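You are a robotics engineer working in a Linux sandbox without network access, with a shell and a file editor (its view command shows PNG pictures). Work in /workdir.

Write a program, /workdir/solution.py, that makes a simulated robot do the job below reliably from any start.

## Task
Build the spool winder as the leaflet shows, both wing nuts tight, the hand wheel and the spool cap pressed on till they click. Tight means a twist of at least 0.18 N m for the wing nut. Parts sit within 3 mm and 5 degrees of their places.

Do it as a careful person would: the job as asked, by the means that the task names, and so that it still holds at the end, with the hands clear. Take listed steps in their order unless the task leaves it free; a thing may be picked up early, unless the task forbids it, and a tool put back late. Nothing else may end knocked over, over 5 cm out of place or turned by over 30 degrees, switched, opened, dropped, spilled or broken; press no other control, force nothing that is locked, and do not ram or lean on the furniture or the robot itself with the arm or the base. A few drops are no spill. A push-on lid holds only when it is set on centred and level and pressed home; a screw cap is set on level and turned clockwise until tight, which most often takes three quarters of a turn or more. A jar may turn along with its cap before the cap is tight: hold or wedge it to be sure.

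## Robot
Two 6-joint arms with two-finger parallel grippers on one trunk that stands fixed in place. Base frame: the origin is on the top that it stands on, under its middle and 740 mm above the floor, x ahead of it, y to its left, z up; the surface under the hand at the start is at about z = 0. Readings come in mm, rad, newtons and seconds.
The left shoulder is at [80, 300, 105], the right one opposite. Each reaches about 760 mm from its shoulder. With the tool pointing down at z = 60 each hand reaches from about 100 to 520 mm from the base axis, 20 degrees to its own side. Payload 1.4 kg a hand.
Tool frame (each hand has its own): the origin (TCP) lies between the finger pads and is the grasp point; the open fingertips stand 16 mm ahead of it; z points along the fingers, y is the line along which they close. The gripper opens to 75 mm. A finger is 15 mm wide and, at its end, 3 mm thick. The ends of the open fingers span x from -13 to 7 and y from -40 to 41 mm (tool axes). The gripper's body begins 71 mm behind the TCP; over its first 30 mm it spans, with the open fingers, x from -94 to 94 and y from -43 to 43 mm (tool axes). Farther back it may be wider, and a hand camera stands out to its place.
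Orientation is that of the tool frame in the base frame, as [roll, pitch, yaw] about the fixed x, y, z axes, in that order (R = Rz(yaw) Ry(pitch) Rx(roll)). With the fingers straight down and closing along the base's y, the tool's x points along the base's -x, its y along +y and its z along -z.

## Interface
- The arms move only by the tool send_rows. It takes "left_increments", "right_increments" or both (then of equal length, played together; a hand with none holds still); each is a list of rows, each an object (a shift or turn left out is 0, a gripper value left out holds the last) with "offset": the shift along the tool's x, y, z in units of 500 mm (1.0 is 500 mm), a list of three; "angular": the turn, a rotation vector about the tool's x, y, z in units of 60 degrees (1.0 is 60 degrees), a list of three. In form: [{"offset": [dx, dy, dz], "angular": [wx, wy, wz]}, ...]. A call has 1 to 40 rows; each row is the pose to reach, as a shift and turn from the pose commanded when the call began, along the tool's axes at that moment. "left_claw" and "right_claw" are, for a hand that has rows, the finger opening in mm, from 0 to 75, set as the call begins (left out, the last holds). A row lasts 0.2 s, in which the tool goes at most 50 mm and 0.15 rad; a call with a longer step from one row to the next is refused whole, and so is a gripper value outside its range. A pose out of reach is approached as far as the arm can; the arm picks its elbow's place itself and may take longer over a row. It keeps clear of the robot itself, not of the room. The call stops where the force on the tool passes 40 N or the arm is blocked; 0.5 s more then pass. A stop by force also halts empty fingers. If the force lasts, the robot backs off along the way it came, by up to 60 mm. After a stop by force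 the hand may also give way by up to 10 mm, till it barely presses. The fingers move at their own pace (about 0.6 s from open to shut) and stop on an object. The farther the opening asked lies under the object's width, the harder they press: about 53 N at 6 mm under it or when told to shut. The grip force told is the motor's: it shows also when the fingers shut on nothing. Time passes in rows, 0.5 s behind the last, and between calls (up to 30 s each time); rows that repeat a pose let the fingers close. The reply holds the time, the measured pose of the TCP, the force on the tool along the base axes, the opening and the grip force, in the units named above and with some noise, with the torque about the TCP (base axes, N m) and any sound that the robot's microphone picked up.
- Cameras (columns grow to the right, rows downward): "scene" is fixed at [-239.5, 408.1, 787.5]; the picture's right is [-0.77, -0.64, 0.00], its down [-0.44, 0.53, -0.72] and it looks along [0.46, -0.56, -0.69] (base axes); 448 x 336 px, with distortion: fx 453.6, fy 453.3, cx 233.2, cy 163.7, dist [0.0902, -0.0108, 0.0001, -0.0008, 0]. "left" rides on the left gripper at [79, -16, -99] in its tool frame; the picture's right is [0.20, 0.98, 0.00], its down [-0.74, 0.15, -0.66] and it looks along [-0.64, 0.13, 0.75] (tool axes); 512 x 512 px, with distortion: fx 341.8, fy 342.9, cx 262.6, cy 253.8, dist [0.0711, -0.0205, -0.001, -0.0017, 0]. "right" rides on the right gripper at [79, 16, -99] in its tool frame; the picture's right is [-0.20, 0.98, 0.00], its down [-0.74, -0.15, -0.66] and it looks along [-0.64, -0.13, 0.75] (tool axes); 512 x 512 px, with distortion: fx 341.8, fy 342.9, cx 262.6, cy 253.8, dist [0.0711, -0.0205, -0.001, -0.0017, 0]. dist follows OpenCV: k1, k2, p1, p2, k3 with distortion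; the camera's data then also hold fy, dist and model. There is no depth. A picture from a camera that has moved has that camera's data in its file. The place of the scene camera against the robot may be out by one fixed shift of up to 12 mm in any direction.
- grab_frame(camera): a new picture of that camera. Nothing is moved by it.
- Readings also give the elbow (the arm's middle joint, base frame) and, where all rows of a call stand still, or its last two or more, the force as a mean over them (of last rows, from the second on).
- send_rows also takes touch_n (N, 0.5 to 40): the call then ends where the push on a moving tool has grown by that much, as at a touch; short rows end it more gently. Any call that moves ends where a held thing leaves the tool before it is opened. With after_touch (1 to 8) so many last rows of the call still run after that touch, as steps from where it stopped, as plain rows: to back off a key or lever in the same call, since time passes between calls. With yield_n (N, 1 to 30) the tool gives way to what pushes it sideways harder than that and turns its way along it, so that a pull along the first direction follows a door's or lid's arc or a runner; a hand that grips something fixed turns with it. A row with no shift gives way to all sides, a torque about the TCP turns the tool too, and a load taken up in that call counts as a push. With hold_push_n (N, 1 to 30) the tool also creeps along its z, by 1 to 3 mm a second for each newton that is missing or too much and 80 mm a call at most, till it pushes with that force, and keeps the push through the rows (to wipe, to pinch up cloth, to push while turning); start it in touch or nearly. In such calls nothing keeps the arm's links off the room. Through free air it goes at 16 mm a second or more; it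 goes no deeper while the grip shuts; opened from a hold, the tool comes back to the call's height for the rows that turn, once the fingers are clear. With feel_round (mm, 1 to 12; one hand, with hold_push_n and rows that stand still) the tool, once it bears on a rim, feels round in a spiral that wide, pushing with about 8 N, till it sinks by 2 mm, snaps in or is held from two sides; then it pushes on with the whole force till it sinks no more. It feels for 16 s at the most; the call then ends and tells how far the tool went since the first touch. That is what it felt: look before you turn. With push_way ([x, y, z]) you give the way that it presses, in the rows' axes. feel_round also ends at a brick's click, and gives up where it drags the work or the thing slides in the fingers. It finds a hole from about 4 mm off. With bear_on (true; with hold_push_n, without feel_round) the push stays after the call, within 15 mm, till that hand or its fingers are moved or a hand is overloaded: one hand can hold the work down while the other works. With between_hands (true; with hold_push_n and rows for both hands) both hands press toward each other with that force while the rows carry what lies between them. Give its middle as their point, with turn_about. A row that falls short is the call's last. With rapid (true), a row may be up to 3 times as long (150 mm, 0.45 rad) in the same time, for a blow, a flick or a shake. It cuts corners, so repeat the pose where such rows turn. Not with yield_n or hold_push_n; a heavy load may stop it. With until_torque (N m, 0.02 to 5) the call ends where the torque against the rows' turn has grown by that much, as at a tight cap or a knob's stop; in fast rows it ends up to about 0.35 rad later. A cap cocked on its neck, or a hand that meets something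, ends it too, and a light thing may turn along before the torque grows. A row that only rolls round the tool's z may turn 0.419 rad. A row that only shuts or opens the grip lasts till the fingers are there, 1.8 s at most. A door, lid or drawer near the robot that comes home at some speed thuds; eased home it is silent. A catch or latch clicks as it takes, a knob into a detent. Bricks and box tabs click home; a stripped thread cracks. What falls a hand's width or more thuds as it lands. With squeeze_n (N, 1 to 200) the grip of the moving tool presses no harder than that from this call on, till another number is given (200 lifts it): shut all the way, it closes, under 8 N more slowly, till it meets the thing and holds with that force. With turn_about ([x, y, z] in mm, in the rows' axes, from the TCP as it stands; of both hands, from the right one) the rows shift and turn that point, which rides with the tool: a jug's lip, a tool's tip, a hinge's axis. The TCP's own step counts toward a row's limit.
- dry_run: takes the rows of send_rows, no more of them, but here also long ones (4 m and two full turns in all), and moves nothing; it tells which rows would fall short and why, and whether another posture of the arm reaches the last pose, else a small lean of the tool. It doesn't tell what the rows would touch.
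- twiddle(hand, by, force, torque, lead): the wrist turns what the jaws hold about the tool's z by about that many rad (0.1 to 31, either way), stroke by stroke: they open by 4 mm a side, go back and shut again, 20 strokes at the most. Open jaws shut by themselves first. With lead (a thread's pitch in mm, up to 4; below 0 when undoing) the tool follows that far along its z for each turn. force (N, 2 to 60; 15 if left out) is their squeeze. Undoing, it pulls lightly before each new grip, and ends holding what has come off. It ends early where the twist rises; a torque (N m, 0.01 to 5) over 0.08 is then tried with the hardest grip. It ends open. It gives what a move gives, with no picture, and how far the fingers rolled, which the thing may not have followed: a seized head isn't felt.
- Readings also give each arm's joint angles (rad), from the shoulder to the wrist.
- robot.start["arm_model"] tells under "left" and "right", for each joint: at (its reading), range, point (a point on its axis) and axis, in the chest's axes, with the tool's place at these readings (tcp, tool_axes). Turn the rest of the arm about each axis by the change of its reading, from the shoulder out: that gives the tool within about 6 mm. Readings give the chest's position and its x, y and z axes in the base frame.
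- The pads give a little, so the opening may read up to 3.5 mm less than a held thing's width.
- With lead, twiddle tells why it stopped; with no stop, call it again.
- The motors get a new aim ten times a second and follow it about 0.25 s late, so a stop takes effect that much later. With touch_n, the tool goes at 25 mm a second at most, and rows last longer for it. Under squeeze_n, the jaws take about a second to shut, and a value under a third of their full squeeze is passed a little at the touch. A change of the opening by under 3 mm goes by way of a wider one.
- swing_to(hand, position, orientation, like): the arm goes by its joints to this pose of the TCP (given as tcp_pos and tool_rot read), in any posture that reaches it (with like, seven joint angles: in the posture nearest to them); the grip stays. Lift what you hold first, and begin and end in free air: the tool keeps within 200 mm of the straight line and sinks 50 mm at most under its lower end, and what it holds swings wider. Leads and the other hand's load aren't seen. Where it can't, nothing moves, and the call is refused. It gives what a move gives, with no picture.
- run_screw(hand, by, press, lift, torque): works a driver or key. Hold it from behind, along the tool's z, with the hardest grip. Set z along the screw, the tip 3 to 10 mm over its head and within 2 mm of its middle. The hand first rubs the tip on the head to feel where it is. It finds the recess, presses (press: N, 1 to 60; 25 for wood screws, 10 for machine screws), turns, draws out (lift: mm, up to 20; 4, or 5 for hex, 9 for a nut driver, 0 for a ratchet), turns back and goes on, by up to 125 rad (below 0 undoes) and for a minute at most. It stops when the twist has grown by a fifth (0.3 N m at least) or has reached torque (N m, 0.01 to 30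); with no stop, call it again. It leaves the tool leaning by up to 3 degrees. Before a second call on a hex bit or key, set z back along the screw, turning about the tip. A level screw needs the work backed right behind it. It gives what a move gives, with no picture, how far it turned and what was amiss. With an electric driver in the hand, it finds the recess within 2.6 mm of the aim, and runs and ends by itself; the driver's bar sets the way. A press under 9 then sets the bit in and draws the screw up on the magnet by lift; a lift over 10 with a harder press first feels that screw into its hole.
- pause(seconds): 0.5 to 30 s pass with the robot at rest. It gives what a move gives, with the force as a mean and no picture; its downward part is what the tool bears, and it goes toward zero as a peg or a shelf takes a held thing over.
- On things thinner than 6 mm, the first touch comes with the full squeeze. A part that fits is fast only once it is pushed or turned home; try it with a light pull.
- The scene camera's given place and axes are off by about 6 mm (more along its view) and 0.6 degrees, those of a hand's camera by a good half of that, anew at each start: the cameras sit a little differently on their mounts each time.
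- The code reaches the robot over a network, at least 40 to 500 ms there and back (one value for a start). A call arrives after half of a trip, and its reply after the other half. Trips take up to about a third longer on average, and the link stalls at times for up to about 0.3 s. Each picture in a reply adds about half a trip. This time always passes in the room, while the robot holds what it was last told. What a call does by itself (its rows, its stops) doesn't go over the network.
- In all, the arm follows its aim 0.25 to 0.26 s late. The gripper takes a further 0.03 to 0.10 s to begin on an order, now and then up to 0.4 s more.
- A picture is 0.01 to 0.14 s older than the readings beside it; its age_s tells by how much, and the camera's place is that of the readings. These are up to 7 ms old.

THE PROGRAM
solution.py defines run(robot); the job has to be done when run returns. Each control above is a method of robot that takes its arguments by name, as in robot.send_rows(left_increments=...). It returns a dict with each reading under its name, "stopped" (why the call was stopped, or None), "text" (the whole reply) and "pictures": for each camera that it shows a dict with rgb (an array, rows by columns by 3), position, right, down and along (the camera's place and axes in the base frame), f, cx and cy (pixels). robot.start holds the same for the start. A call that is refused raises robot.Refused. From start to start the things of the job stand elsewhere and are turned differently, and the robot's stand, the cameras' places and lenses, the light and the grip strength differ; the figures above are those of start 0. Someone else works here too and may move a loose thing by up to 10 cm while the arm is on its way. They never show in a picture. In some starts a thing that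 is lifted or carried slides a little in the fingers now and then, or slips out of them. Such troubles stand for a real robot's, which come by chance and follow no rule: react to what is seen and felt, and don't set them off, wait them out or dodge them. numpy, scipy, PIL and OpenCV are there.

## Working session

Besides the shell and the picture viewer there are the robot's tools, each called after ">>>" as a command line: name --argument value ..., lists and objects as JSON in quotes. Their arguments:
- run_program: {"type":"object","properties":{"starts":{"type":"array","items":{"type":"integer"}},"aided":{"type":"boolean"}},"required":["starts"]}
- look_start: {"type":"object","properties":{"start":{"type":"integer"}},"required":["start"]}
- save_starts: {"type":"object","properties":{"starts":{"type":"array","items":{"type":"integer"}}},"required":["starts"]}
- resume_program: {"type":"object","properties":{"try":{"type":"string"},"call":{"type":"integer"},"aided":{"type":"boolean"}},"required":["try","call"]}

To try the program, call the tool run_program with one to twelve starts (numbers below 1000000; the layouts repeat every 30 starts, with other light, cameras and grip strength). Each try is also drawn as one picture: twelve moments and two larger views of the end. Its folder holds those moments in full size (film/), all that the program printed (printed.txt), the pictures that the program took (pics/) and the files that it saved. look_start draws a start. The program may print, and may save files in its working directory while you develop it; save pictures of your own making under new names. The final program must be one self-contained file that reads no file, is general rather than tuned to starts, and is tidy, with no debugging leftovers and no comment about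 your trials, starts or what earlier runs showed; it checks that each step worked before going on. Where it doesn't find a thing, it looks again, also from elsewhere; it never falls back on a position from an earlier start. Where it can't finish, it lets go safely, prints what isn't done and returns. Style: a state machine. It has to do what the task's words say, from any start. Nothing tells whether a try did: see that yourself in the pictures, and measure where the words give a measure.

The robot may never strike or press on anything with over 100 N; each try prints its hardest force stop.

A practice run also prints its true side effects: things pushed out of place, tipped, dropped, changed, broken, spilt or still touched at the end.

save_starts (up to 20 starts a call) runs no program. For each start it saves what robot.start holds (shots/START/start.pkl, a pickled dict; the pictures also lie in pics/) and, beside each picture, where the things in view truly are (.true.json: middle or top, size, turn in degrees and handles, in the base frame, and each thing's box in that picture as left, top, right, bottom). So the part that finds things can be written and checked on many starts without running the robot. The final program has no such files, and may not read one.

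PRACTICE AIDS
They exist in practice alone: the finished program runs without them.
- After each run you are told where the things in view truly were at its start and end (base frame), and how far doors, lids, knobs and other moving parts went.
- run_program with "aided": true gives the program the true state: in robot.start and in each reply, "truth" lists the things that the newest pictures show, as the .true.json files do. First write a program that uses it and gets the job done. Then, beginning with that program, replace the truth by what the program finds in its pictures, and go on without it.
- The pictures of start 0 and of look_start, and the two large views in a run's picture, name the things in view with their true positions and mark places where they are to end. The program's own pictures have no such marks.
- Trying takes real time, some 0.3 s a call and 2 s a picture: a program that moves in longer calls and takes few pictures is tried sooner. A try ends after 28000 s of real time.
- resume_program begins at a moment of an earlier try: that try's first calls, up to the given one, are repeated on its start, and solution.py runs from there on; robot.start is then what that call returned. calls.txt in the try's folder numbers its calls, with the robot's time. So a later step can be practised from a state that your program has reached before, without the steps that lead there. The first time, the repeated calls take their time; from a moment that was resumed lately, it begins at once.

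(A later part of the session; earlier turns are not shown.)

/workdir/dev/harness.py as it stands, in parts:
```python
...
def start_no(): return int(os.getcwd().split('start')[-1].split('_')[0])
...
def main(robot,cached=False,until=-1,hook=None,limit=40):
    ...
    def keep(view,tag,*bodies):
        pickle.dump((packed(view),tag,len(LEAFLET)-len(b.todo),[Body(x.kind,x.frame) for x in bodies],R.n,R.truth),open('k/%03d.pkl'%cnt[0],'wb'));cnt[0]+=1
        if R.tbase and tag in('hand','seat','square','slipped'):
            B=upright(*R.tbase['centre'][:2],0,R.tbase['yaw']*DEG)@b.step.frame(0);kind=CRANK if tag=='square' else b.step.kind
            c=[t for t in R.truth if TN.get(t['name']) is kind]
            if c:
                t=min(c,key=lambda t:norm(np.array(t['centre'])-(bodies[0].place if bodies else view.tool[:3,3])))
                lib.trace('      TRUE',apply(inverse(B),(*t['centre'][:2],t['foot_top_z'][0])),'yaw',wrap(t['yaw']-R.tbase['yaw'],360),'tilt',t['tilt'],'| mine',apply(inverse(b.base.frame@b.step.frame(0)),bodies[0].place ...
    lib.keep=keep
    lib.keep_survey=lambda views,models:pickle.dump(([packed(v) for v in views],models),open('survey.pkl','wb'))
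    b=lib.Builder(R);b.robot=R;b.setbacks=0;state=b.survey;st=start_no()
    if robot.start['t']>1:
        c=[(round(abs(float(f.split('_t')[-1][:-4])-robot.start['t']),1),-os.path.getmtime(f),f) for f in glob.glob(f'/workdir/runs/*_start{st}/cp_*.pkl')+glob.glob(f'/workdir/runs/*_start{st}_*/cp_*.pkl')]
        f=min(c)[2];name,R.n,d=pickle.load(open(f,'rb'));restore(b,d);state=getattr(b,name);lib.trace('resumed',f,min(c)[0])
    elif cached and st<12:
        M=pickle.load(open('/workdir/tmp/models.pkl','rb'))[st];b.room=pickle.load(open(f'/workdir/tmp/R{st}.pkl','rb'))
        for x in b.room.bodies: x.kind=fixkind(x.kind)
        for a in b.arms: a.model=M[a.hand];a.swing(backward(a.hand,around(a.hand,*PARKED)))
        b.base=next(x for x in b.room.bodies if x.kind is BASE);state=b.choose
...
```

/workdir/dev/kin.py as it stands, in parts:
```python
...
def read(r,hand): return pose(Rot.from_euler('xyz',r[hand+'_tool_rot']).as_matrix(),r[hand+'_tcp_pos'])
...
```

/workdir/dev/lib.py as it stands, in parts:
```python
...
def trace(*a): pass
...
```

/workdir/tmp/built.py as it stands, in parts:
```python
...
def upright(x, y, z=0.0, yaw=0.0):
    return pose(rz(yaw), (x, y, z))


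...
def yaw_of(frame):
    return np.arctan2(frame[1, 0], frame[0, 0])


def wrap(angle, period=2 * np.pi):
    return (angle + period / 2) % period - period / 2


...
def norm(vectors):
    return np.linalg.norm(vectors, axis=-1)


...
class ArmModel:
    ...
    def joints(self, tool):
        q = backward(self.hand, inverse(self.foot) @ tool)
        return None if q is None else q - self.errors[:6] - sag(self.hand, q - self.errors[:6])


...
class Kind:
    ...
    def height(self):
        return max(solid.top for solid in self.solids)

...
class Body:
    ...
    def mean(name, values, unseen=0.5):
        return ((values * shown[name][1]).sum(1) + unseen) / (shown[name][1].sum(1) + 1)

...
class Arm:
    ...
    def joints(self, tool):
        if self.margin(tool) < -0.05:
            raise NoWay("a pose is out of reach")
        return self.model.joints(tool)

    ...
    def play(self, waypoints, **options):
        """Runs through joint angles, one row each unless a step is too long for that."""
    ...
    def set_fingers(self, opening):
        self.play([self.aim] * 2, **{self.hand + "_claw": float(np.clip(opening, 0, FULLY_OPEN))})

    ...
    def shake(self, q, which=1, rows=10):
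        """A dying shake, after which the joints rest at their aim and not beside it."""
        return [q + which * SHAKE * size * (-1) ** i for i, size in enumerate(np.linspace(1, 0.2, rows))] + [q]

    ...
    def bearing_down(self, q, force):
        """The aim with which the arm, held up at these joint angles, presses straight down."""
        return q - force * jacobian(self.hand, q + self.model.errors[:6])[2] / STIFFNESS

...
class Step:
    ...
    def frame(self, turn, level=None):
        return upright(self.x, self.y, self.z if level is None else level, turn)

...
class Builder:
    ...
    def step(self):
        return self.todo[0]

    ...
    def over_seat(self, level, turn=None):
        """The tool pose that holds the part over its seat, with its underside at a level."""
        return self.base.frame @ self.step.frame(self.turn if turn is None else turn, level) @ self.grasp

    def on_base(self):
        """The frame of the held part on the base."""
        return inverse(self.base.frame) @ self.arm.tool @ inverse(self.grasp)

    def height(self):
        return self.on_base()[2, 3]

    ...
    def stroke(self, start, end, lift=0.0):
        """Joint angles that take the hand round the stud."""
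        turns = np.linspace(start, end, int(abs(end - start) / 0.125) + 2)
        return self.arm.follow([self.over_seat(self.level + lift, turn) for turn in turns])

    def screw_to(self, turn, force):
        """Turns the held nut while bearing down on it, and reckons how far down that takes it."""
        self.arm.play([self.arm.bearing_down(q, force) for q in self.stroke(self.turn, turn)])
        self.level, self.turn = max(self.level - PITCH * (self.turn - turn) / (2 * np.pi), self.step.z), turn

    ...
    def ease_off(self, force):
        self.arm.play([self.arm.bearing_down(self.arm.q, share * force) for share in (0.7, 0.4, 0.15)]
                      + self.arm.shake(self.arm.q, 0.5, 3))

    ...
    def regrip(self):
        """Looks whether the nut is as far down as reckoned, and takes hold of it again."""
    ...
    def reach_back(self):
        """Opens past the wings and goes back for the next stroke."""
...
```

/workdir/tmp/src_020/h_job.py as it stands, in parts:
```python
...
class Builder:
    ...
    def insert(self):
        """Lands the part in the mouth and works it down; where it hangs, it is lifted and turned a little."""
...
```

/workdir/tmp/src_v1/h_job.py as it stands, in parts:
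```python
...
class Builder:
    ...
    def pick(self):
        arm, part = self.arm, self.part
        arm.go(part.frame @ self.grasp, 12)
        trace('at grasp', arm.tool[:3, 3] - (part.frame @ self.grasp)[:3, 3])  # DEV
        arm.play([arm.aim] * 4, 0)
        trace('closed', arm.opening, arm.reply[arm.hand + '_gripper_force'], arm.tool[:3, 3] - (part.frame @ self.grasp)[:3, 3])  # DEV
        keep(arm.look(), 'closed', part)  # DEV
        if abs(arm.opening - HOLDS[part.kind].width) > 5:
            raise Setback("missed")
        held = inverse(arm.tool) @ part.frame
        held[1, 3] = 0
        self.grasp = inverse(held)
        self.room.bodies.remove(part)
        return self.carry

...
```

```bash
cd /workdir; cat > tmp/t1.py <<'EOF'
import sys,glob,re
for d in sorted(glob.glob('runs/%s_start*'%sys.argv[1])):
    L=open(d+'/out.txt').read().replace('\n ','\n ').split('\n');T=[];st=''
    txt=open(d+'/out.txt').read()
    for m in re.finditer(r'straddle (\w+) \S+ tilt (\S+)|tighten to (\S+) level (\S+) \[([^\]]*)\]\n[^\n]*?yaw (\S+)|VERIFY wing nut (\S+)',txt):
        if m[1]: st=m[1][0]+m[2]
        elif m[3]: T.append(' '.join('%d'%round(100*float(x)) for x in m[5].split()[-16:])+' <%s>'%m[6])
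        else: print(d[-2:],st,' | '.join(T[-2:] if len(T[-1].split())<12 else T[-1:]));T=[]
EOF
python3 tmp/t1.py 033; python3 tmp/t1.py 027
```

```text
37 r0 -2 0 -1 1 -1 -3 -2 -1 -3 0 1 1 4 1 9 12 <0.03> | 14 18 24 21 29 31 47 <-0.29>
37 r-10 5 8 14 13 12 15 14 20 25 29 33 52 <-0.06>
44 r0 3 3 7 3 10 8 12 26 27 35 37 <-0.11>
44 r10 -3 -4 1 4 5 4 12 20 17 30 18 18 30 26 36 32 <0.21>
46 r0 1 0 1 -2 4 7 8 24 27 28 32 40 <-0.06>
46 r10 0 0 4 6 10 16 16 24 27 30 17 20 21 32 32 42 <0.11>
48 l0 -3 5 2 5 -1 14 7 13 18 21 31 30 33 35 <-0.11>
48 l0 19 25 27 32 29 28 4 2 5 -2 1 0 0 6 2 2 <-0.10> | 23 26 45 <-0.25>
51 l0 -1 -4 4 4 4 6 10 15 22 23 29 30 33 36 <-0.29>
51 r10 3 1 3 0 1 1 -1 3 18 15 17 17 24 27 10 6 <0.00> | 22 28 32 45 <0.01>
52 r0 -3 1 -4 2 5 11 13 16 24 28 26 27 30 33 47 <-0.08>
52 r10 0 -3 -1 -1 -2 8 9 23 16 14 9 24 29 29 33 39 <0.12>
54 l0 3 3 3 4 2 2 3 4 5 3 1 2 4 6 10 25 <-0.19> | 23 29 36 37 <-2.61>
54 r10 -2 -1 -1 9 -3 12 8 15 27 27 30 37 <0.04>
55 r0 -3 -3 0 4 11 7 14 17 29 23 28 28 31 44 <-0.22>
55 r10 23 14 24 38 21 21 20 17 13 21 27 28 29 41 <-10.64>
56 r-17 5 8 20 21 18 23 26 33 28 30 34 45 <0.18>
56 r-10 8 6 8 13 15 29 16 19 14 10 29 32 32 32 38 <-0.05>
57 l0 0 4 -1 -2 4 0 6 23 22 21 26 30 20 29 45 <-2.24>
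57 r10 -2 -1 3 -2 -2 6 5 12 24 19 22 26 28 23 25 17 <-0.01> | 13 23 29 36 38 <0.03>
58 l0 17 7 8 8 12 16 12 18 14 24 24 16 12 17 15 19 <-0.97> | 13 16 12 26 35 39 <-4.98>
58 r10 2 0 2 1 9 18 14 26 23 32 23 35 35 <-0.09>
10 r0 0 3 3 0 -3 0 0 6 3 17 17 28 32 28 30 36 <-0.28>
10 l10 -1 1 -6 1 5 4 17 20 28 24 22 21 29 39 <0.08>
11 r0 -1 0 5 -1 3 9 14 18 20 34 29 29 34 39 <0.02>
11 r10 1 -3 3 9 6 13 19 22 13 18 22 26 32 30 33 49 <0.19>
12 l0 2 3 -1 -3 0 9 10 17 20 26 25 36 38 <-0.17>
12 r10 -2 1 0 3 6 1 0 5 14 3 13 14 16 11 32 31 <-0.01> | 22 29 34 36 <-0.01>
15 l0 4 -3 -3 0 -2 5 16 16 19 23 23 29 33 42 <0.12>
15 r10 4 4 1 3 3 5 2 2 3 6 12 18 24 22 36 34 <-0.02>
17 r0 -3 -1 5 9 4 5 29 19 18 15 14 21 27 23 41 43 <-0.09>
17 r10 -2 -2 0 0 1 2 14 3 10 24 20 20 34 32 <0.12>
19 r0 -2 2 0 2 8 16 19 12 16 18 15 25 26 32 33 39 <-0.39>
19 r10 3 4 3 5 18 17 19 30 26 25 36 42 <-0.07>
20 l0 4 2 7 11 16 26 27 30 30 26 15 13 18 24 41 42 <-0.08>
20 r10 4 0 5 -1 4 11 27 31 24 29 32 46 <0.14>Traceback (most recent call last):
  File "/workdir/tmp/t1.py", line 8, in <module>
    else: print(d[-2:],st,' | '.join(T[-2:] if len(T[-1].split())<12 else T[-1:]));T=[]
                                                   ~^^^^
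IndexError: list index out of range
```

```bash
cd /workdir; grep -B2 -h 'VERIFY wing\|regrip seen' runs/033_start*/out.txt | grep TRUE | awk '{gsub(/[\[\]]/," "); if ($4>-20 && $4<20) n++; else m++} END{print n, m}'; sed -n 660,664p runs/033_start55/calls.txt | cut -c1-300; ls runs/033_start55/pics | wc -l; du -sh runs; df -h /workdir | tail -1
```

```text
214 44
660 1455.2 s grab_frame
661 1458.5 s send_rows
662 1460.2 s send_rows
663 1462.0 s send_rows
664 1463.3 s send_rows
622
12G	runs
/dev/vda        252G   15G   68G  18% /
```

```bash
cd /workdir && cat > tmp/t2.py <<'EOF'
import sys,glob,re
import numpy as np
w=lambda a,p=360:(a+p/2)%p-p/2
for d in sorted(glob.glob('runs/033_start*')+glob.glob('runs/027_start*')):
    txt=open(d+'/out.txt').read();T=[];yaw=None;Y=[]
    for m in re.finditer(r'straddle (\w+) \S+ tilt (\S+)|tighten to (\S+) level (\S+) \[([^\]]*)\]|VERIFY wing nut (\S+)|TRUE \[([^\]]*)\] yaw (\S+)|(regrip seen).*\[(.*)\]',txt):
        if m[1]: st=m[1][0]+m[2];Y=[];T=[]
        elif m[7]: yaw=float(m[8]) if abs(float(m[7].split()[0]))<20 else np.nan
        elif m[9]: Y.append(yaw);dz=float(m[10].split()[2])
        elif m[3]: T.append((float(m[3]),np.array(m[5].split(),float),len(Y),dz))
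        elif T:
            Y.append(yaw);o=''
            for to,tw,i,dz in T[-2:]:
                steps=np.where(np.r_[0,tw[:-1]]>0.12,4,9);s=np.convolve(tw,np.ones(3)/3,'same');k=np.argmax(s>0.07) if (s>0.07).any() else len(s)
                o+=' | to %d dz %.1f rise %d max %.2f lag %.0f'%(to,dz,steps[k:].sum(),tw[-2:].mean(),w(Y[i]-Y[2]-to,180))
            print(d[-2:],st,o);T=[]
EOF
python3 tmp/t2.py
```

```text
10 r0  | to -1950 dz -0.1 rise 0 max -0.01 lag -32 | to -2127 dz 0.5 rise 42 max 0.33 lag -22
10 l10  | to -2190 dz -0.5 rise 0 max -0.03 lag 35 | to -2281 dz -1.0 rise 46 max 0.34 lag 53
11 r0  | to -1950 dz -1.2 rise 0 max -0.01 lag -20 | to -2041 dz -1.1 rise 46 max 0.36 lag -9
11 r10  | to -1980 dz 0.4 rise 0 max -0.01 lag 3 | to -2092 dz 0.5 rise 58 max 0.41 lag 26
12 l0  | to -2010 dz -0.9 rise 0 max 0.01 lag 30 | to -2102 dz -0.8 rise 38 max 0.37 lag -58
12 r10  | to -1950 dz 0.6 rise 47 max 0.32 lag -10 | to -1971 dz 0.6 rise 21 max 0.35 lag 11
15 l0  | to -2010 dz -1.2 rise 0 max 0.00 lag 30 | to -2101 dz -1.9 rise 37 max 0.38 lag -59
15 r10  | to -1950 dz 0.5 rise 0 max 0.00 lag -30 | to -2128 dz -0.8 rise 34 max 0.35 lag -32
17 r0  | to -2145 dz -0.0 rise 0 max 0.01 lag -12 | to -2253 dz -0.3 rise 54 max 0.42 lag 11
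17 r10  | to -1995 dz 0.1 rise 0 max -0.02 lag 23 | to -2096 dz -0.9 rise 38 max 0.33 lag 38
19 r0  | to -1845 dz -0.5 rise 0 max -0.01 lag 49 | to -1957 dz -0.1 rise 63 max 0.36 lag 70
19 r10  | to -2190 dz -0.1 rise 0 max -0.03 lag -48 | to -2263 dz 1.2 rise 46 max 0.39 lag -37
20 l0  | to -1830 dz -0.5 rise 0 max 0.02 lag 30 | to -1946 dz -0.2 rise 62 max 0.41 lag 59
20 r10  | to -1950 dz 0.3 rise 0 max -0.03 lag -25 | to -2033 dz 1.0 rise 38 max 0.39 lag -16
23 r0  | to -2115 dz -0.6 rise 0 max -0.01 lag -37 | to -2225 dz -0.1 rise 56 max 0.38 lag -19
23 r10  | to -1980 dz 0.8 rise 0 max -0.07 lag 9 | to -2071 dz 1.1 rise 46 max 0.34 lag 23
t4 r0  | to -1950 dz -0.7 rise 0 max -0.01 lag -22 | to -2037 dz -1.1 rise 42 max 0.33 lag -13
t4 r10  | to -2160 dz 0.0 rise 0 max -0.01 lag 5 | to -2257 dz -0.6 rise 34 max 0.34 lag 21
t6 r0  | to -1965 dz -0.8 rise 0 max 0.00 lag -4 | to -2066 dz 0.3 rise 38 max 0.36 lag 3
t6 r10  | to -1995 dz -0.3 rise 0 max 0.02 lag 17 | to -2110 dz 1.2 rise 70 max 0.35 lag 46
37 r0  | to -2040 dz 0.9 rise 18 max 0.10 lag 60 | to -2073 dz 0.9 rise 33 max 0.39 lag -87
37 r-10  | to -1995 dz 0.2 rise 0 max 0.05 lag 15 | to -2063 dz -0.2 rise 59 max 0.43 lag 83
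44 r0  | to -1965 dz -0.4 rise 0 max 0.01 lag -8 | to -2049 dz -0.2 rise 39 max 0.36 lag -1
44 r10  | to -1995 dz -0.4 rise 0 max 0.01 lag 18 | to -2112 dz -0.5 rise 50 max 0.34 lag 37
46 r0  | to -1950 dz -1.0 rise 0 max -0.01 lag -22 | to -2038 dz -0.3 rise 34 max 0.36 lag -15
46 r10  | to -1980 dz -0.9 rise 0 max 0.06 lag 3 | to -2119 dz 0.4 rise 58 max 0.37 lag 28
48 l0  | to -2145 dz -0.7 rise 0 max -0.03 lag nan | to -2236 dz -0.4 rise 37 max 0.34 lag nan
48 l0  | to -2280 dz -1.0 rise 123 max 0.02 lag -49 | to -2297 dz 0.0 rise 17 max 0.35 lag -32
51 l0  | to -1845 dz -0.2 rise 0 max -0.03 lag 45 | to -1941 dz -0.6 rise 42 max 0.34 lag -39
51 r10  | to -2130 dz 0.8 rise 42 max 0.08 lag -30 | to -2151 dz -0.1 rise 21 max 0.39 lag -9
52 r0  | to -1965 dz -0.2 rise 0 max -0.01 lag -10 | to -2060 dz -0.1 rise 50 max 0.40 lag 9
52 r10  | to -1995 dz -0.2 rise 0 max -0.04 lag 21 | to -2104 dz 0.3 rise 55 max 0.36 lag 41
54 l0  | to -2370 dz -0.9 rise 18 max 0.17 lag 45 | to -2391 dz -0.7 rise 21 max 0.36 lag 51
54 r10  | to -1950 dz 0.3 rise 0 max -0.01 lag -27 | to -2033 dz 1.1 rise 34 max 0.33 lag -8
55 r0  | to -1935 dz -2.0 rise 0 max 0.05 lag -37 | to -2026 dz -1.4 rise 55 max 0.38 lag -23
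55 r10  | to -2340 dz -0.8 rise 108 max 0.16 lag nan | to -2401 dz -1.9 rise 61 max 0.35 lag nan
56 r-17  | to -1995 dz 0.4 rise 0 max 0.03 lag 24 | to -2058 dz 0.5 rise 54 max 0.40 lag 33
56 r-10  | to -1860 dz 0.8 rise 0 max 0.01 lag 62 | to -1945 dz 0.9 rise 76 max 0.35 lag 88
57 l0  | to -2025 dz -1.2 rise 0 max -0.01 lag 56 | to -2125 dz -0.5 rise 46 max 0.37 lag -24
57 r10  | to -2130 dz 0.9 rise 55 max 0.21 lag nan | to -2155 dz 1.4 rise 25 max 0.37 lag nan
58 l0  | to -2190 dz -2.5 rise 117 max 0.17 lag 42 | to -2224 dz -0.9 rise 34 max 0.37 lag 64
58 r10  | to -2130 dz -0.4 rise 0 max -0.01 lag -24 | to -2212 dz 0.8 rise 46 max 0.35 lag -13
```

```bash
cd /workdir && grep -h 'straddle' runs/033_start48/out.txt runs/033_start37/out.txt; cat > solution.py <<'EOF'
import sys; sys.path.insert(0,'/workdir/dev')
import harness,lib
from lib import *
first=[1]
# lift of grasp, offset of fingers round the nut (deg), force
V={1:(0,0,13),2:(2.5,0,13),3:(6,90,13),4:(1.5,25,13),10:(6,90,18),11:(1.5,25,18),5:(-2.5,0,13),8:(2.5,0,18)}
def look(b,tag):
    a=b.arm;a.play([a.aim]*3);a.look();R=b.robot
    B=upright(*R.tbase['centre'][:2],0,R.tbase['yaw']*DEG)@b.step.frame(0)
    c=[t for t in R.truth if t['name']=='wing nut' and norm(np.array(t['centre'][:2])-B[:2,3])<20]
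    y=wrap(c[0]['yaw']-R.tbase['yaw'],360) if c else np.nan
    lib.trace('X',tag,'cmd %.0f read %.1f nut %.0f base %.0f z %.1f T %.2f Fz %.1f w %.1f'%(b.turn/DEG,yaw_of(b.on_base())/DEG,y,R.tbase['yaw'],b.height()-b.step.z,a.twist,a.reply[a.hand+'_force'][2],a.opening),c[0]['foot_top_z'] if c else '',a.reply[a.hand+'_gripper_force'])
    return y
def exp(b):
    a=b.arm;up,off,F=V[harness.start_no()]
    # find the seat gently
    for k in range(4):
        a.play([a.bearing_down(a.q,s*8) for s in (.5,1)]);tw=[0,0]
        while b.turn>b.stroke_end and np.mean(tw[-2:])<.09 and tw[-1]<.14:
            b.screw_to(max(b.turn-6*DEG,b.stroke_end),8);tw.append(a.twist-np.median(b.free_twists))
            if tw[-1]>.05: look(b,'pre')
        lib.trace('X seek',np.median(b.free_twists),np.array(tw[-12:]));b.ease_off(8)
        if b.turn>b.stroke_end or tw[-1]>.1: break
        b.reach_back();b.regrip()
    a.set_fingers(PAST_WINGS);b.level=b.step.z;y=look(b,'open')
    now=b.turn+(wrap(y*DEG-b.turn,np.pi/2) if y==y else 0)
    start=b.stroke_end+(now-off*DEG-b.stroke_end-45*DEG)%np.pi+45*DEG
    back=b.stroke(b.turn,start,lift=max(up,3));b.turn=start;b.level+=up
    a.play(back+a.shake(a.joints(b.over_seat(b.level+.5)),rows=8));look(b,'back');a.set_fingers(0);look(b,'shut')
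    for lim,n in ((.40,18),(.9,26)):
        a.play([a.bearing_down(a.q,s*F) for s in (.25,.5,.75,1)])
        for i in range(n):
            b.screw_to(b.turn-3*DEG,F);b.level=b.step.z+up;look(b,'t')
            if a.twist>lim: break
        b.ease_off(F);w=a.opening;a.set_fingers(w+9);look(b,'open');a.go(b.over_seat(b.level+.5));a.set_fingers(0)
def hook(b,st):
    if first:
        first.pop();b.todo=list(LEAFLET[8:]);b.todo[2]=replace(b.todo[2],mouth=STUD_TOP)
    if b.setbacks>5: raise SystemExit('setbacks')
    if st.__name__=='tighten': exp(b);return None
    return st
def run(robot): harness.main(robot,cached=True,hook=hook,limit=35)
EOF
```

```text
 420   684 straddle left 1.7 tilt 0 -125 -165 length 180
 546   958 straddle left 3.1 tilt 0 -109 -120 length 180
 409   716 straddle right 2.7 tilt 0 40 -60 length 180
 556  1072 straddle right 25.6 tilt -10 55 -15 length 90
```

>>> run_program --starts '[1,2,3,4,5,8,10,11]' --aided true

```text
start 1: the program ran to its end; ended at 575 s after 386 calls; force stops 0; side effects: wd nut0 is still touched; picture: runs/034_start1/film.png
truly, at the start (base frame, mm): winder base middle [302.0, -26.0, 23.0], turned -90.0 degrees; crank gear middle [310.0, 288.0, 18.0], turned 152.0 degrees; small idler gear middle [431.0, 132.0, 8.0], turned 40.0 degrees; large idler gear middle [284.0, 152.0, 8.0], turned -83.0 degrees; spindle gear middle [78.0, 148.0, 33.0], turned -100.0 degrees; winder pillar middle [198.0, 11.0, 8.0], turned 8.0 degrees; winder bridge middle [449.0, -28.0, 4.0], turned -81.0 degrees; spool collar middle [408.0, -226.0, 4.0], turned -8.0 degrees; empty sample spool middle [354.0, -314.0, 13.0], turned -73.0 degrees; guide post middle [341.0, -186.0, 32.0], turned 97.0 degrees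; wing nut middle [410.0, 305.0, 8.0], turned 49.0 degrees; wing nut middle [152.0, 62.0, 8.0], turned 6.0 degrees; hand wheel middle [463.0, -294.0, 21.0], turned 85.0 degrees; spool cap middle [181.0, -286.0, 7.0], turned -156.0 degrees; fluted nut middle [400.0, 390.0, 6.0], turned -90.0 degrees; fluted nut middle [335.0, 400.0, 6.0], turned -90.0 degrees
truly, at the end (base frame, mm): winder base middle [303.0, -15.0, 23.0], turned -92.0 degrees; large idler gear middle [284.0, 152.0, 8.0], turned -83.0 degrees; spindle gear middle [78.0, 148.0, 33.0], turned -100.0 degrees; winder pillar middle [325.0, 84.0, 22.0], turned 22.0 degrees; winder bridge middle [321.0, -16.0, 34.0], turned -93.0 degrees; spool collar middle [408.0, -226.0, 4.0], turned -8.0 degrees; empty sample spool middle [354.0, -314.0, 13.0], turned -73.0 degrees; guide post middle [341.0, -186.0, 32.0], turned 97.0 degrees; wing nut middle [325.0, 84.0, 46.0], turned -110.0 degrees; wing nut middle [152.0, 62.0, 8.0], turned 6.0 degrees; hand wheel middle [463.0, -294.0, 21.0], turned 85.0 degrees; spool cap middle [181.0, -286.0, 7.0], turned -156.0 degrees; hex spacer middle [140.0, -485.0, 5.0], turned -39.0 degrees; round spacer middle [115.0, -540.0, 5.0], turned -73.0 degrees; hex spacer middle [135.0, -595.0, 5.0], turned -56.0 degrees; hot end middle [206.0, -608.0, 11.0], turned -20.0 degrees
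start_thread: the wing nut is beside its stud
left 8

start 2: the program ran to its end; ended at 617 s after 347 calls; force stops 0; side effects: wd nut0 is still touched; picture: runs/034_start2/film.png
truly, at the start (base frame, mm): winder base middle [354.0, -228.0, 23.0], turned -85.0 degrees; steel axle middle [255.0, -391.0, 21.0], turned -90.0 degrees; steel axle middle [255.0, -423.0, 21.0], turned -90.0 degrees; steel axle middle [255.0, -455.0, 21.0], turned -90.0 degrees; steel axle middle [255.0, -487.0, 21.0], turned -90.0 degrees; crank gear middle [311.0, -16.0, 18.0], turned -168.0 degrees; small idler gear middle [248.0, -124.0, 8.0], turned 114.0 degrees; large idler gear middle [161.0, -235.0, 8.0], turned -78.0 degrees; spindle gear middle [193.0, -10.0, 33.0], turned 37.0 degrees; winder pillar middle [388.0, 17.0, 8.0], turned 76.0 degrees; winder pillar middle [411.0, 87.0, 8.0], turned 29.0 degrees; winder bridge middle [459.0, -249.0, 4.0], turned -86.0 degrees; spool collar middle [478.0, -542.0, 4.0], turned -64.0 degrees; empty sample spool middle [422.0, -420.0, 13.0], turned -98.0 degrees; guide post middle [196.0, -451.0, 32.0], turned -21.0 degrees; guide roller middle [421.0, -503.0, 7.0], turned -109.0 degrees
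truly, at the end (base frame, mm): winder base middle [281.0, -183.0, 23.0], turned -142.0 degrees; steel axle middle [255.0, -391.0, 21.0], turned -90.0 degrees; steel axle middle [255.0, -423.0, 21.0], turned -90.0 degrees; steel axle middle [255.0, -455.0, 21.0], turned -90.0 degrees; steel axle middle [255.0, -487.0, 21.0], turned -90.0 degrees; crank gear middle [311.0, -16.0, 18.0], turned -168.0 degrees; small idler gear middle [245.0, -119.0, 8.0], turned 116.0 degrees; large idler gear middle [54.0, -104.0, 8.0], turned 86.0 degrees; spindle gear middle [193.0, -10.0, 33.0], turned 37.0 degrees; winder pillar middle [371.0, -136.0, 23.0], turned 10.0 degrees; winder pillar middle [213.0, -259.0, 22.0], turned -87.0 degrees; winder bridge middle [292.0, -197.0, 34.0], turned -143.0 degrees; spool collar middle [478.0, -542.0, 4.0], turned -64.0 degrees; empty sample spool middle [422.0, -420.0, 13.0], turned -98.0 degrees; guide post middle [196.0, -451.0, 32.0], turned -21.0 degrees; guide roller middle [421.0, -503.0, 7.0], turned -109.0 degrees
left 8

start 3: the program ran to its end; ended at 468 s after 301 calls; force stops 0; side effects: wd nut1 is still touched; picture: runs/034_start3/film.png
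truly, at the start (base frame, mm): winder base middle [315.0, -222.0, 23.0], turned -88.0 degrees; steel axle middle [247.0, -476.0, 21.0], turned -86.0 degrees; steel axle middle [250.0, -508.0, 21.0], turned -86.0 degrees; crank gear middle [325.0, 21.0, 18.0], turned 29.0 degrees; small idler gear middle [211.0, -228.0, 8.0], turned 95.0 degrees; large idler gear middle [415.0, -22.0, 8.0], turned 78.0 degrees; spindle gear middle [101.0, 106.0, 33.0], turned 55.0 degrees; winder pillar middle [163.0, -193.0, 8.0], turned 112.0 degrees; winder pillar middle [144.0, -46.0, 8.0], turned -170.0 degrees; winder bridge middle [431.0, -210.0, 4.0], turned -89.0 degrees; spool collar middle [503.0, -520.0, 4.0], turned -141.0 degrees; empty sample spool middle [206.0, -320.0, 13.0], turned -95.0 degrees; guide roller middle [318.0, -431.0, 7.0], turned -177.0 degrees; wing nut middle [83.0, -7.0, 8.0], turned 15.0 degrees; wing nut middle [347.0, 127.0, 8.0], turned 180.0 degrees; hand wheel middle [152.0, -418.0, 21.0], turned -41.0 degrees
truly, at the end (base frame, mm): winder base middle [273.0, -195.0, 23.0], turned -115.0 degrees; crank gear middle [325.0, 21.0, 18.0], turned 29.0 degrees; small idler gear middle [186.0, -214.0, 8.0], turned 117.0 degrees; large idler gear middle [415.0, -22.0, 8.0], turned 78.0 degrees; spindle gear middle [101.0, 106.0, 33.0], turned 55.0 degrees; winder pillar middle [331.0, -112.0, 22.0], turned 121.0 degrees; winder bridge middle [289.0, -202.0, 34.0], turned -116.0 degrees; spool collar middle [503.0, -520.0, 4.0], turned -141.0 degrees; empty sample spool middle [181.0, -320.0, 13.0], turned -74.0 degrees; guide post middle [82.0, -437.0, 32.0], turned 9.0 degrees; guide roller middle [318.0, -431.0, 7.0], turned -177.0 degrees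; wing nut middle [83.0, -7.0, 8.0], turned 15.0 degrees; wing nut middle [332.0, -112.0, 46.0], turned -167.0 degrees; hand wheel middle [152.0, -418.0, 21.0], turned -41.0 degrees; spool cap middle [376.0, -425.0, 7.0], turned 120.0 degrees; control board middle [363.0, 450.0, 31.0], turned -90.0 degrees
left 8

start 4: the program ran to its end; ended at 567 s after 340 calls; force stops 0; side effects: wd nut0 is still touched; picture: runs/034_start4/film.png
truly, at the start (base frame, mm): winder base middle [321.0, -219.0, 23.0], turned -90.0 degrees; steel axle middle [261.0, -486.0, 21.0], turned -88.0 degrees; crank gear middle [136.0, -26.0, 18.0], turned -173.0 degrees; small idler gear middle [354.0, -20.0, 8.0], turned -78.0 degrees; large idler gear middle [151.0, -230.0, 8.0], turned 133.0 degrees; spindle gear middle [136.0, -150.0, 33.0], turned 44.0 degrees; winder pillar middle [136.0, 129.0, 8.0], turned 139.0 degrees; winder pillar middle [236.0, -142.0, 8.0], turned -94.0 degrees; winder bridge middle [423.0, -163.0, 4.0], turned -93.0 degrees; spool collar middle [424.0, -482.0, 4.0], turned -53.0 degrees; guide post middle [232.0, -253.0, 32.0], turned -73.0 degrees; guide roller middle [387.0, -542.0, 7.0], turned -39.0 degrees; wing nut middle [413.0, -10.0, 8.0], turned -84.0 degrees; wing nut middle [407.0, 108.0, 8.0], turned 73.0 degrees; hand wheel middle [423.0, -384.0, 21.0], turned -75.0 degrees; spool cap middle [623.0, -521.0, 7.0], turned 26.0 degrees
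truly, at the end (base frame, mm): winder base middle [304.0, -214.0, 23.0], turned -101.0 degrees; steel axle middle [258.0, -390.0, 21.0], turned -88.0 degrees; steel axle middle [259.0, -422.0, 21.0], turned -88.0 degrees; steel axle middle [260.0, -454.0, 21.0], turned -88.0 degrees; steel axle middle [261.0, -486.0, 21.0], turned -88.0 degrees; crank gear middle [136.0, -26.0, 18.0], turned -173.0 degrees; small idler gear middle [354.0, -20.0, 8.0], turned -78.0 degrees; large idler gear middle [151.0, -230.0, 8.0], turned 133.0 degrees; spindle gear middle [136.0, -150.0, 33.0], turned 44.0 degrees; winder pillar middle [341.0, -119.0, 22.0], turned -107.0 degrees; winder bridge middle [322.0, -217.0, 34.0], turned -101.0 degrees; spool collar middle [424.0, -482.0, 4.0], turned -53.0 degrees; empty sample spool middle [132.0, -450.0, 13.0], turned 122.0 degrees; guide post middle [232.0, -253.0, 32.0], turned -73.0 degrees; guide roller middle [387.0, -542.0, 7.0], turned -39.0 degrees; wing nut middle [341.0, -119.0, 46.0], turned 141.0 degrees
left 8

start 5: the program ran to its end; ended at 630 s after 376 calls; force stops 0; side effects: wd bridge is still touched; picture: runs/034_start5/film.png
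truly, at the start (base frame, mm): winder base middle [345.0, -34.0, 23.0], turned -88.0 degrees; crank gear middle [404.0, 166.0, 18.0], turned 41.0 degrees; small idler gear middle [185.0, -26.0, 8.0], turned 97.0 degrees; large idler gear middle [201.0, -106.0, 8.0], turned 52.0 degrees; spindle gear middle [327.0, 288.0, 33.0], turned -119.0 degrees; winder pillar middle [374.0, 270.0, 8.0], turned -104.0 degrees; winder bridge middle [470.0, -50.0, 4.0], turned -84.0 degrees; spool collar middle [169.0, -248.0, 4.0], turned -157.0 degrees; empty sample spool middle [345.0, -344.0, 13.0], turned -142.0 degrees; guide post middle [442.0, -301.0, 32.0], turned -115.0 degrees; guide roller middle [504.0, -338.0, 7.0], turned 66.0 degrees; wing nut middle [142.0, 136.0, 8.0], turned 74.0 degrees; wing nut middle [214.0, 231.0, 8.0], turned -7.0 degrees; hand wheel middle [122.0, -152.0, 21.0], turned -95.0 degrees; spool cap middle [466.0, -393.0, 7.0], turned -111.0 degrees; fluted nut middle [400.0, 340.0, 6.0], turned -90.0 degrees
truly, at the end (base frame, mm): winder base middle [275.0, 111.0, 23.0], turned 165.0 degrees; crank gear middle [404.0, 166.0, 18.0], turned 41.0 degrees; small idler gear middle [126.0, 62.0, 8.0], turned -157.0 degrees; large idler gear middle [117.0, -67.0, 8.0], turned 133.0 degrees; spindle gear middle [327.0, 288.0, 33.0], turned -119.0 degrees; winder bridge middle [271.0, 93.0, 34.0], turned 165.0 degrees; spool collar middle [169.0, -248.0, 4.0], turned -157.0 degrees; empty sample spool middle [345.0, -344.0, 13.0], turned -142.0 degrees; guide post middle [442.0, -301.0, 32.0], turned -115.0 degrees; guide roller middle [504.0, -338.0, 7.0], turned 66.0 degrees; wing nut middle [142.0, 136.0, 8.0], turned 74.0 degrees; wing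 nut middle [367.0, 68.0, 46.0], turned 138.0 degrees; hand wheel middle [122.0, -152.0, 21.0], turned -95.0 degrees; spool cap middle [466.0, -393.0, 7.0], turned -111.0 degrees; hex spacer middle [140.0, -535.0, 5.0], turned -39.0 degrees; round spacer middle [115.0, -590.0, 5.0], turned -73.0 degrees
left 8

start 8: the program ran to its end; ended at 585 s after 380 calls; force stops 0; side effects: wd nut1 is still touched; picture: runs/034_start8/film.png
truly, at the start (base frame, mm): winder base middle [339.0, -31.0, 23.0], turned -89.0 degrees; steel axle middle [392.0, -196.0, 21.0], turned -117.0 degrees; steel axle middle [378.0, -225.0, 21.0], turned -117.0 degrees; steel axle middle [363.0, -254.0, 21.0], turned -117.0 degrees; steel axle middle [349.0, -282.0, 21.0], turned -117.0 degrees; crank gear middle [110.0, 39.0, 18.0], turned -65.0 degrees; small idler gear middle [137.0, -87.0, 8.0], turned -32.0 degrees; large idler gear middle [400.0, 206.0, 8.0], turned 16.0 degrees; spindle gear middle [237.0, -7.0, 33.0], turned -163.0 degrees; winder pillar middle [134.0, 146.0, 8.0], turned 71.0 degrees; winder pillar middle [318.0, 283.0, 8.0], turned 131.0 degrees; winder bridge middle [457.0, -29.0, 4.0], turned -100.0 degrees; spool collar middle [267.0, -324.0, 4.0], turned -132.0 degrees; empty sample spool middle [476.0, -365.0, 13.0], turned 169.0 degrees; guide post middle [260.0, -240.0, 32.0], turned -136.0 degrees; guide roller middle [191.0, -109.0, 7.0], turned -48.0 degrees
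truly, at the end (base frame, mm): winder base middle [270.0, 69.0, 23.0], turned -167.0 degrees; crank gear middle [110.0, 39.0, 18.0], turned -65.0 degrees; small idler gear middle [137.0, -87.0, 8.0], turned -32.0 degrees; large idler gear middle [400.0, 206.0, 8.0], turned 16.0 degrees; spindle gear middle [155.0, 122.0, 33.0], turned -42.0 degrees; winder bridge middle [274.0, 52.0, 34.0], turned -167.0 degrees; spool collar middle [267.0, -324.0, 4.0], turned -132.0 degrees; empty sample spool middle [476.0, -365.0, 13.0], turned 169.0 degrees; guide post middle [260.0, -240.0, 32.0], turned -136.0 degrees; guide roller middle [191.0, -109.0, 7.0], turned -48.0 degrees; wing nut middle [339.0, 234.0, 8.0], turned -33.0 degrees; wing nut middle [372.0, 73.0, 46.0], turned -21.0 degrees; hand wheel middle [179.0, -212.0, 21.0], turned 120.0 degrees; spool cap middle [552.0, -288.0, 7.0], turned 52.0 degrees; hex spacer middle [140.0, -485.0, 5.0], turned -39.0 degrees; round spacer middle [115.0, -540.0, 5.0], turned -73.0 degrees
approach: the bridge is not where it was
left 8

start 10: the program ran to its end; ended at 590 s after 363 calls; force stops 0; side effects: wd nut1 is still touched; picture: runs/034_start10/film.png
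truly, at the start (base frame, mm): winder base middle [345.0, -13.0, 23.0], turned 87.0 degrees; steel axle middle [251.0, -248.0, 21.0], turned -90.0 degrees; crank gear middle [196.0, 72.0, 18.0], turned -72.0 degrees; small idler gear middle [212.0, -57.0, 8.0], turned -159.0 degrees; large idler gear middle [188.0, 205.0, 8.0], turned 26.0 degrees; spindle gear middle [330.0, 348.0, 33.0], turned -101.0 degrees; winder pillar middle [272.0, 180.0, 8.0], turned -76.0 degrees; winder pillar middle [344.0, 146.0, 8.0], turned -3.0 degrees; winder bridge middle [453.0, -20.0, 4.0], turned 81.0 degrees; spool collar middle [534.0, -335.0, 4.0], turned 116.0 degrees; empty sample spool middle [435.0, -231.0, 13.0], turned -98.0 degrees; guide post middle [122.0, -77.0, 32.0], turned 98.0 degrees; guide roller middle [381.0, -330.0, 7.0], turned -26.0 degrees; wing nut middle [414.0, 260.0, 8.0], turned -54.0 degrees; wing nut middle [421.0, 185.0, 8.0], turned 38.0 degrees; hand wheel middle [331.0, -246.0, 21.0], turned 125.0 degrees
truly, at the end (base frame, mm): winder base middle [355.0, -26.0, 23.0], turned 76.0 degrees; steel axle middle [251.0, -184.0, 21.0], turned -90.0 degrees; steel axle middle [251.0, -216.0, 21.0], turned -90.0 degrees; steel axle middle [251.0, -248.0, 21.0], turned -90.0 degrees; crank gear middle [196.0, 72.0, 18.0], turned -72.0 degrees; small idler gear middle [212.0, -57.0, 8.0], turned -159.0 degrees; spindle gear middle [330.0, 348.0, 33.0], turned -101.0 degrees; winder bridge middle [338.0, -22.0, 34.0], turned 76.0 degrees; empty sample spool middle [435.0, -231.0, 13.0], turned -98.0 degrees; guide post middle [122.0, -77.0, 32.0], turned 98.0 degrees; guide roller middle [381.0, -330.0, 7.0], turned -26.0 degrees; wing nut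 middle [414.0, 260.0, 8.0], turned -54.0 degrees; wing nut middle [314.0, -119.0, 46.0], turned -67.0 degrees; hand wheel middle [331.0, -246.0, 21.0], turned 125.0 degrees; spool cap middle [137.0, -319.0, 7.0], turned -99.0 degrees; axle holder middle [251.0, -249.0, 7.0], turned -90.0 degrees
left 8

start 11: the program ran to its end; ended at 552 s after 336 calls; force stops 0; side effects: wd nut1 is still touched; picture: runs/034_start11/film.png
truly, at the start (base frame, mm): winder base middle [341.0, -237.0, 23.0], turned -95.0 degrees; steel axle middle [255.0, -391.0, 21.0], turned -90.0 degrees; steel axle middle [255.0, -423.0, 21.0], turned -90.0 degrees; steel axle middle [255.0, -487.0, 21.0], turned -90.0 degrees; crank gear middle [210.0, -224.0, 18.0], turned 47.0 degrees; small idler gear middle [196.0, 50.0, 8.0], turned -86.0 degrees; large idler gear middle [210.0, -17.0, 8.0], turned -163.0 degrees; spindle gear middle [339.0, 23.0, 33.0], turned -126.0 degrees; winder pillar middle [414.0, 5.0, 8.0], turned 97.0 degrees; winder pillar middle [249.0, -155.0, 8.0], turned -121.0 degrees; winder bridge middle [450.0, -271.0, 4.0], turned -90.0 degrees; spool collar middle [322.0, -514.0, 4.0], turned -77.0 degrees; empty sample spool middle [360.0, -433.0, 13.0], turned -58.0 degrees; guide roller middle [206.0, -533.0, 7.0], turned -78.0 degrees; wing nut middle [145.0, 105.0, 8.0], turned 178.0 degrees; wing nut middle [320.0, 112.0, 8.0], turned 68.0 degrees
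truly, at the end (base frame, mm): winder base middle [322.0, -230.0, 23.0], turned -108.0 degrees; steel axle middle [255.0, -391.0, 21.0], turned -90.0 degrees; steel axle middle [255.0, -423.0, 21.0], turned -90.0 degrees; steel axle middle [255.0, -455.0, 21.0], turned -90.0 degrees; steel axle middle [255.0, -487.0, 21.0], turned -90.0 degrees; crank gear middle [210.0, -224.0, 18.0], turned 47.0 degrees; small idler gear middle [196.0, 50.0, 8.0], turned -86.0 degrees; large idler gear middle [210.0, -17.0, 8.0], turned -163.0 degrees; winder pillar middle [370.0, -140.0, 22.0], turned -123.0 degrees; winder bridge middle [339.0, -235.0, 34.0], turned -108.0 degrees; spool collar middle [322.0, -514.0, 4.0], turned -77.0 degrees; empty sample spool middle [360.0, -433.0, 13.0], turned -58.0 degrees; guide post middle [62.0, -427.0, 32.0], turned 67.0 degrees; guide roller middle [206.0, -533.0, 7.0], turned -78.0 degrees; wing nut middle [145.0, 105.0, 8.0], turned 178.0 degrees; wing nut middle [370.0, -140.0, 46.0], turned -44.0 degrees
left 8
```

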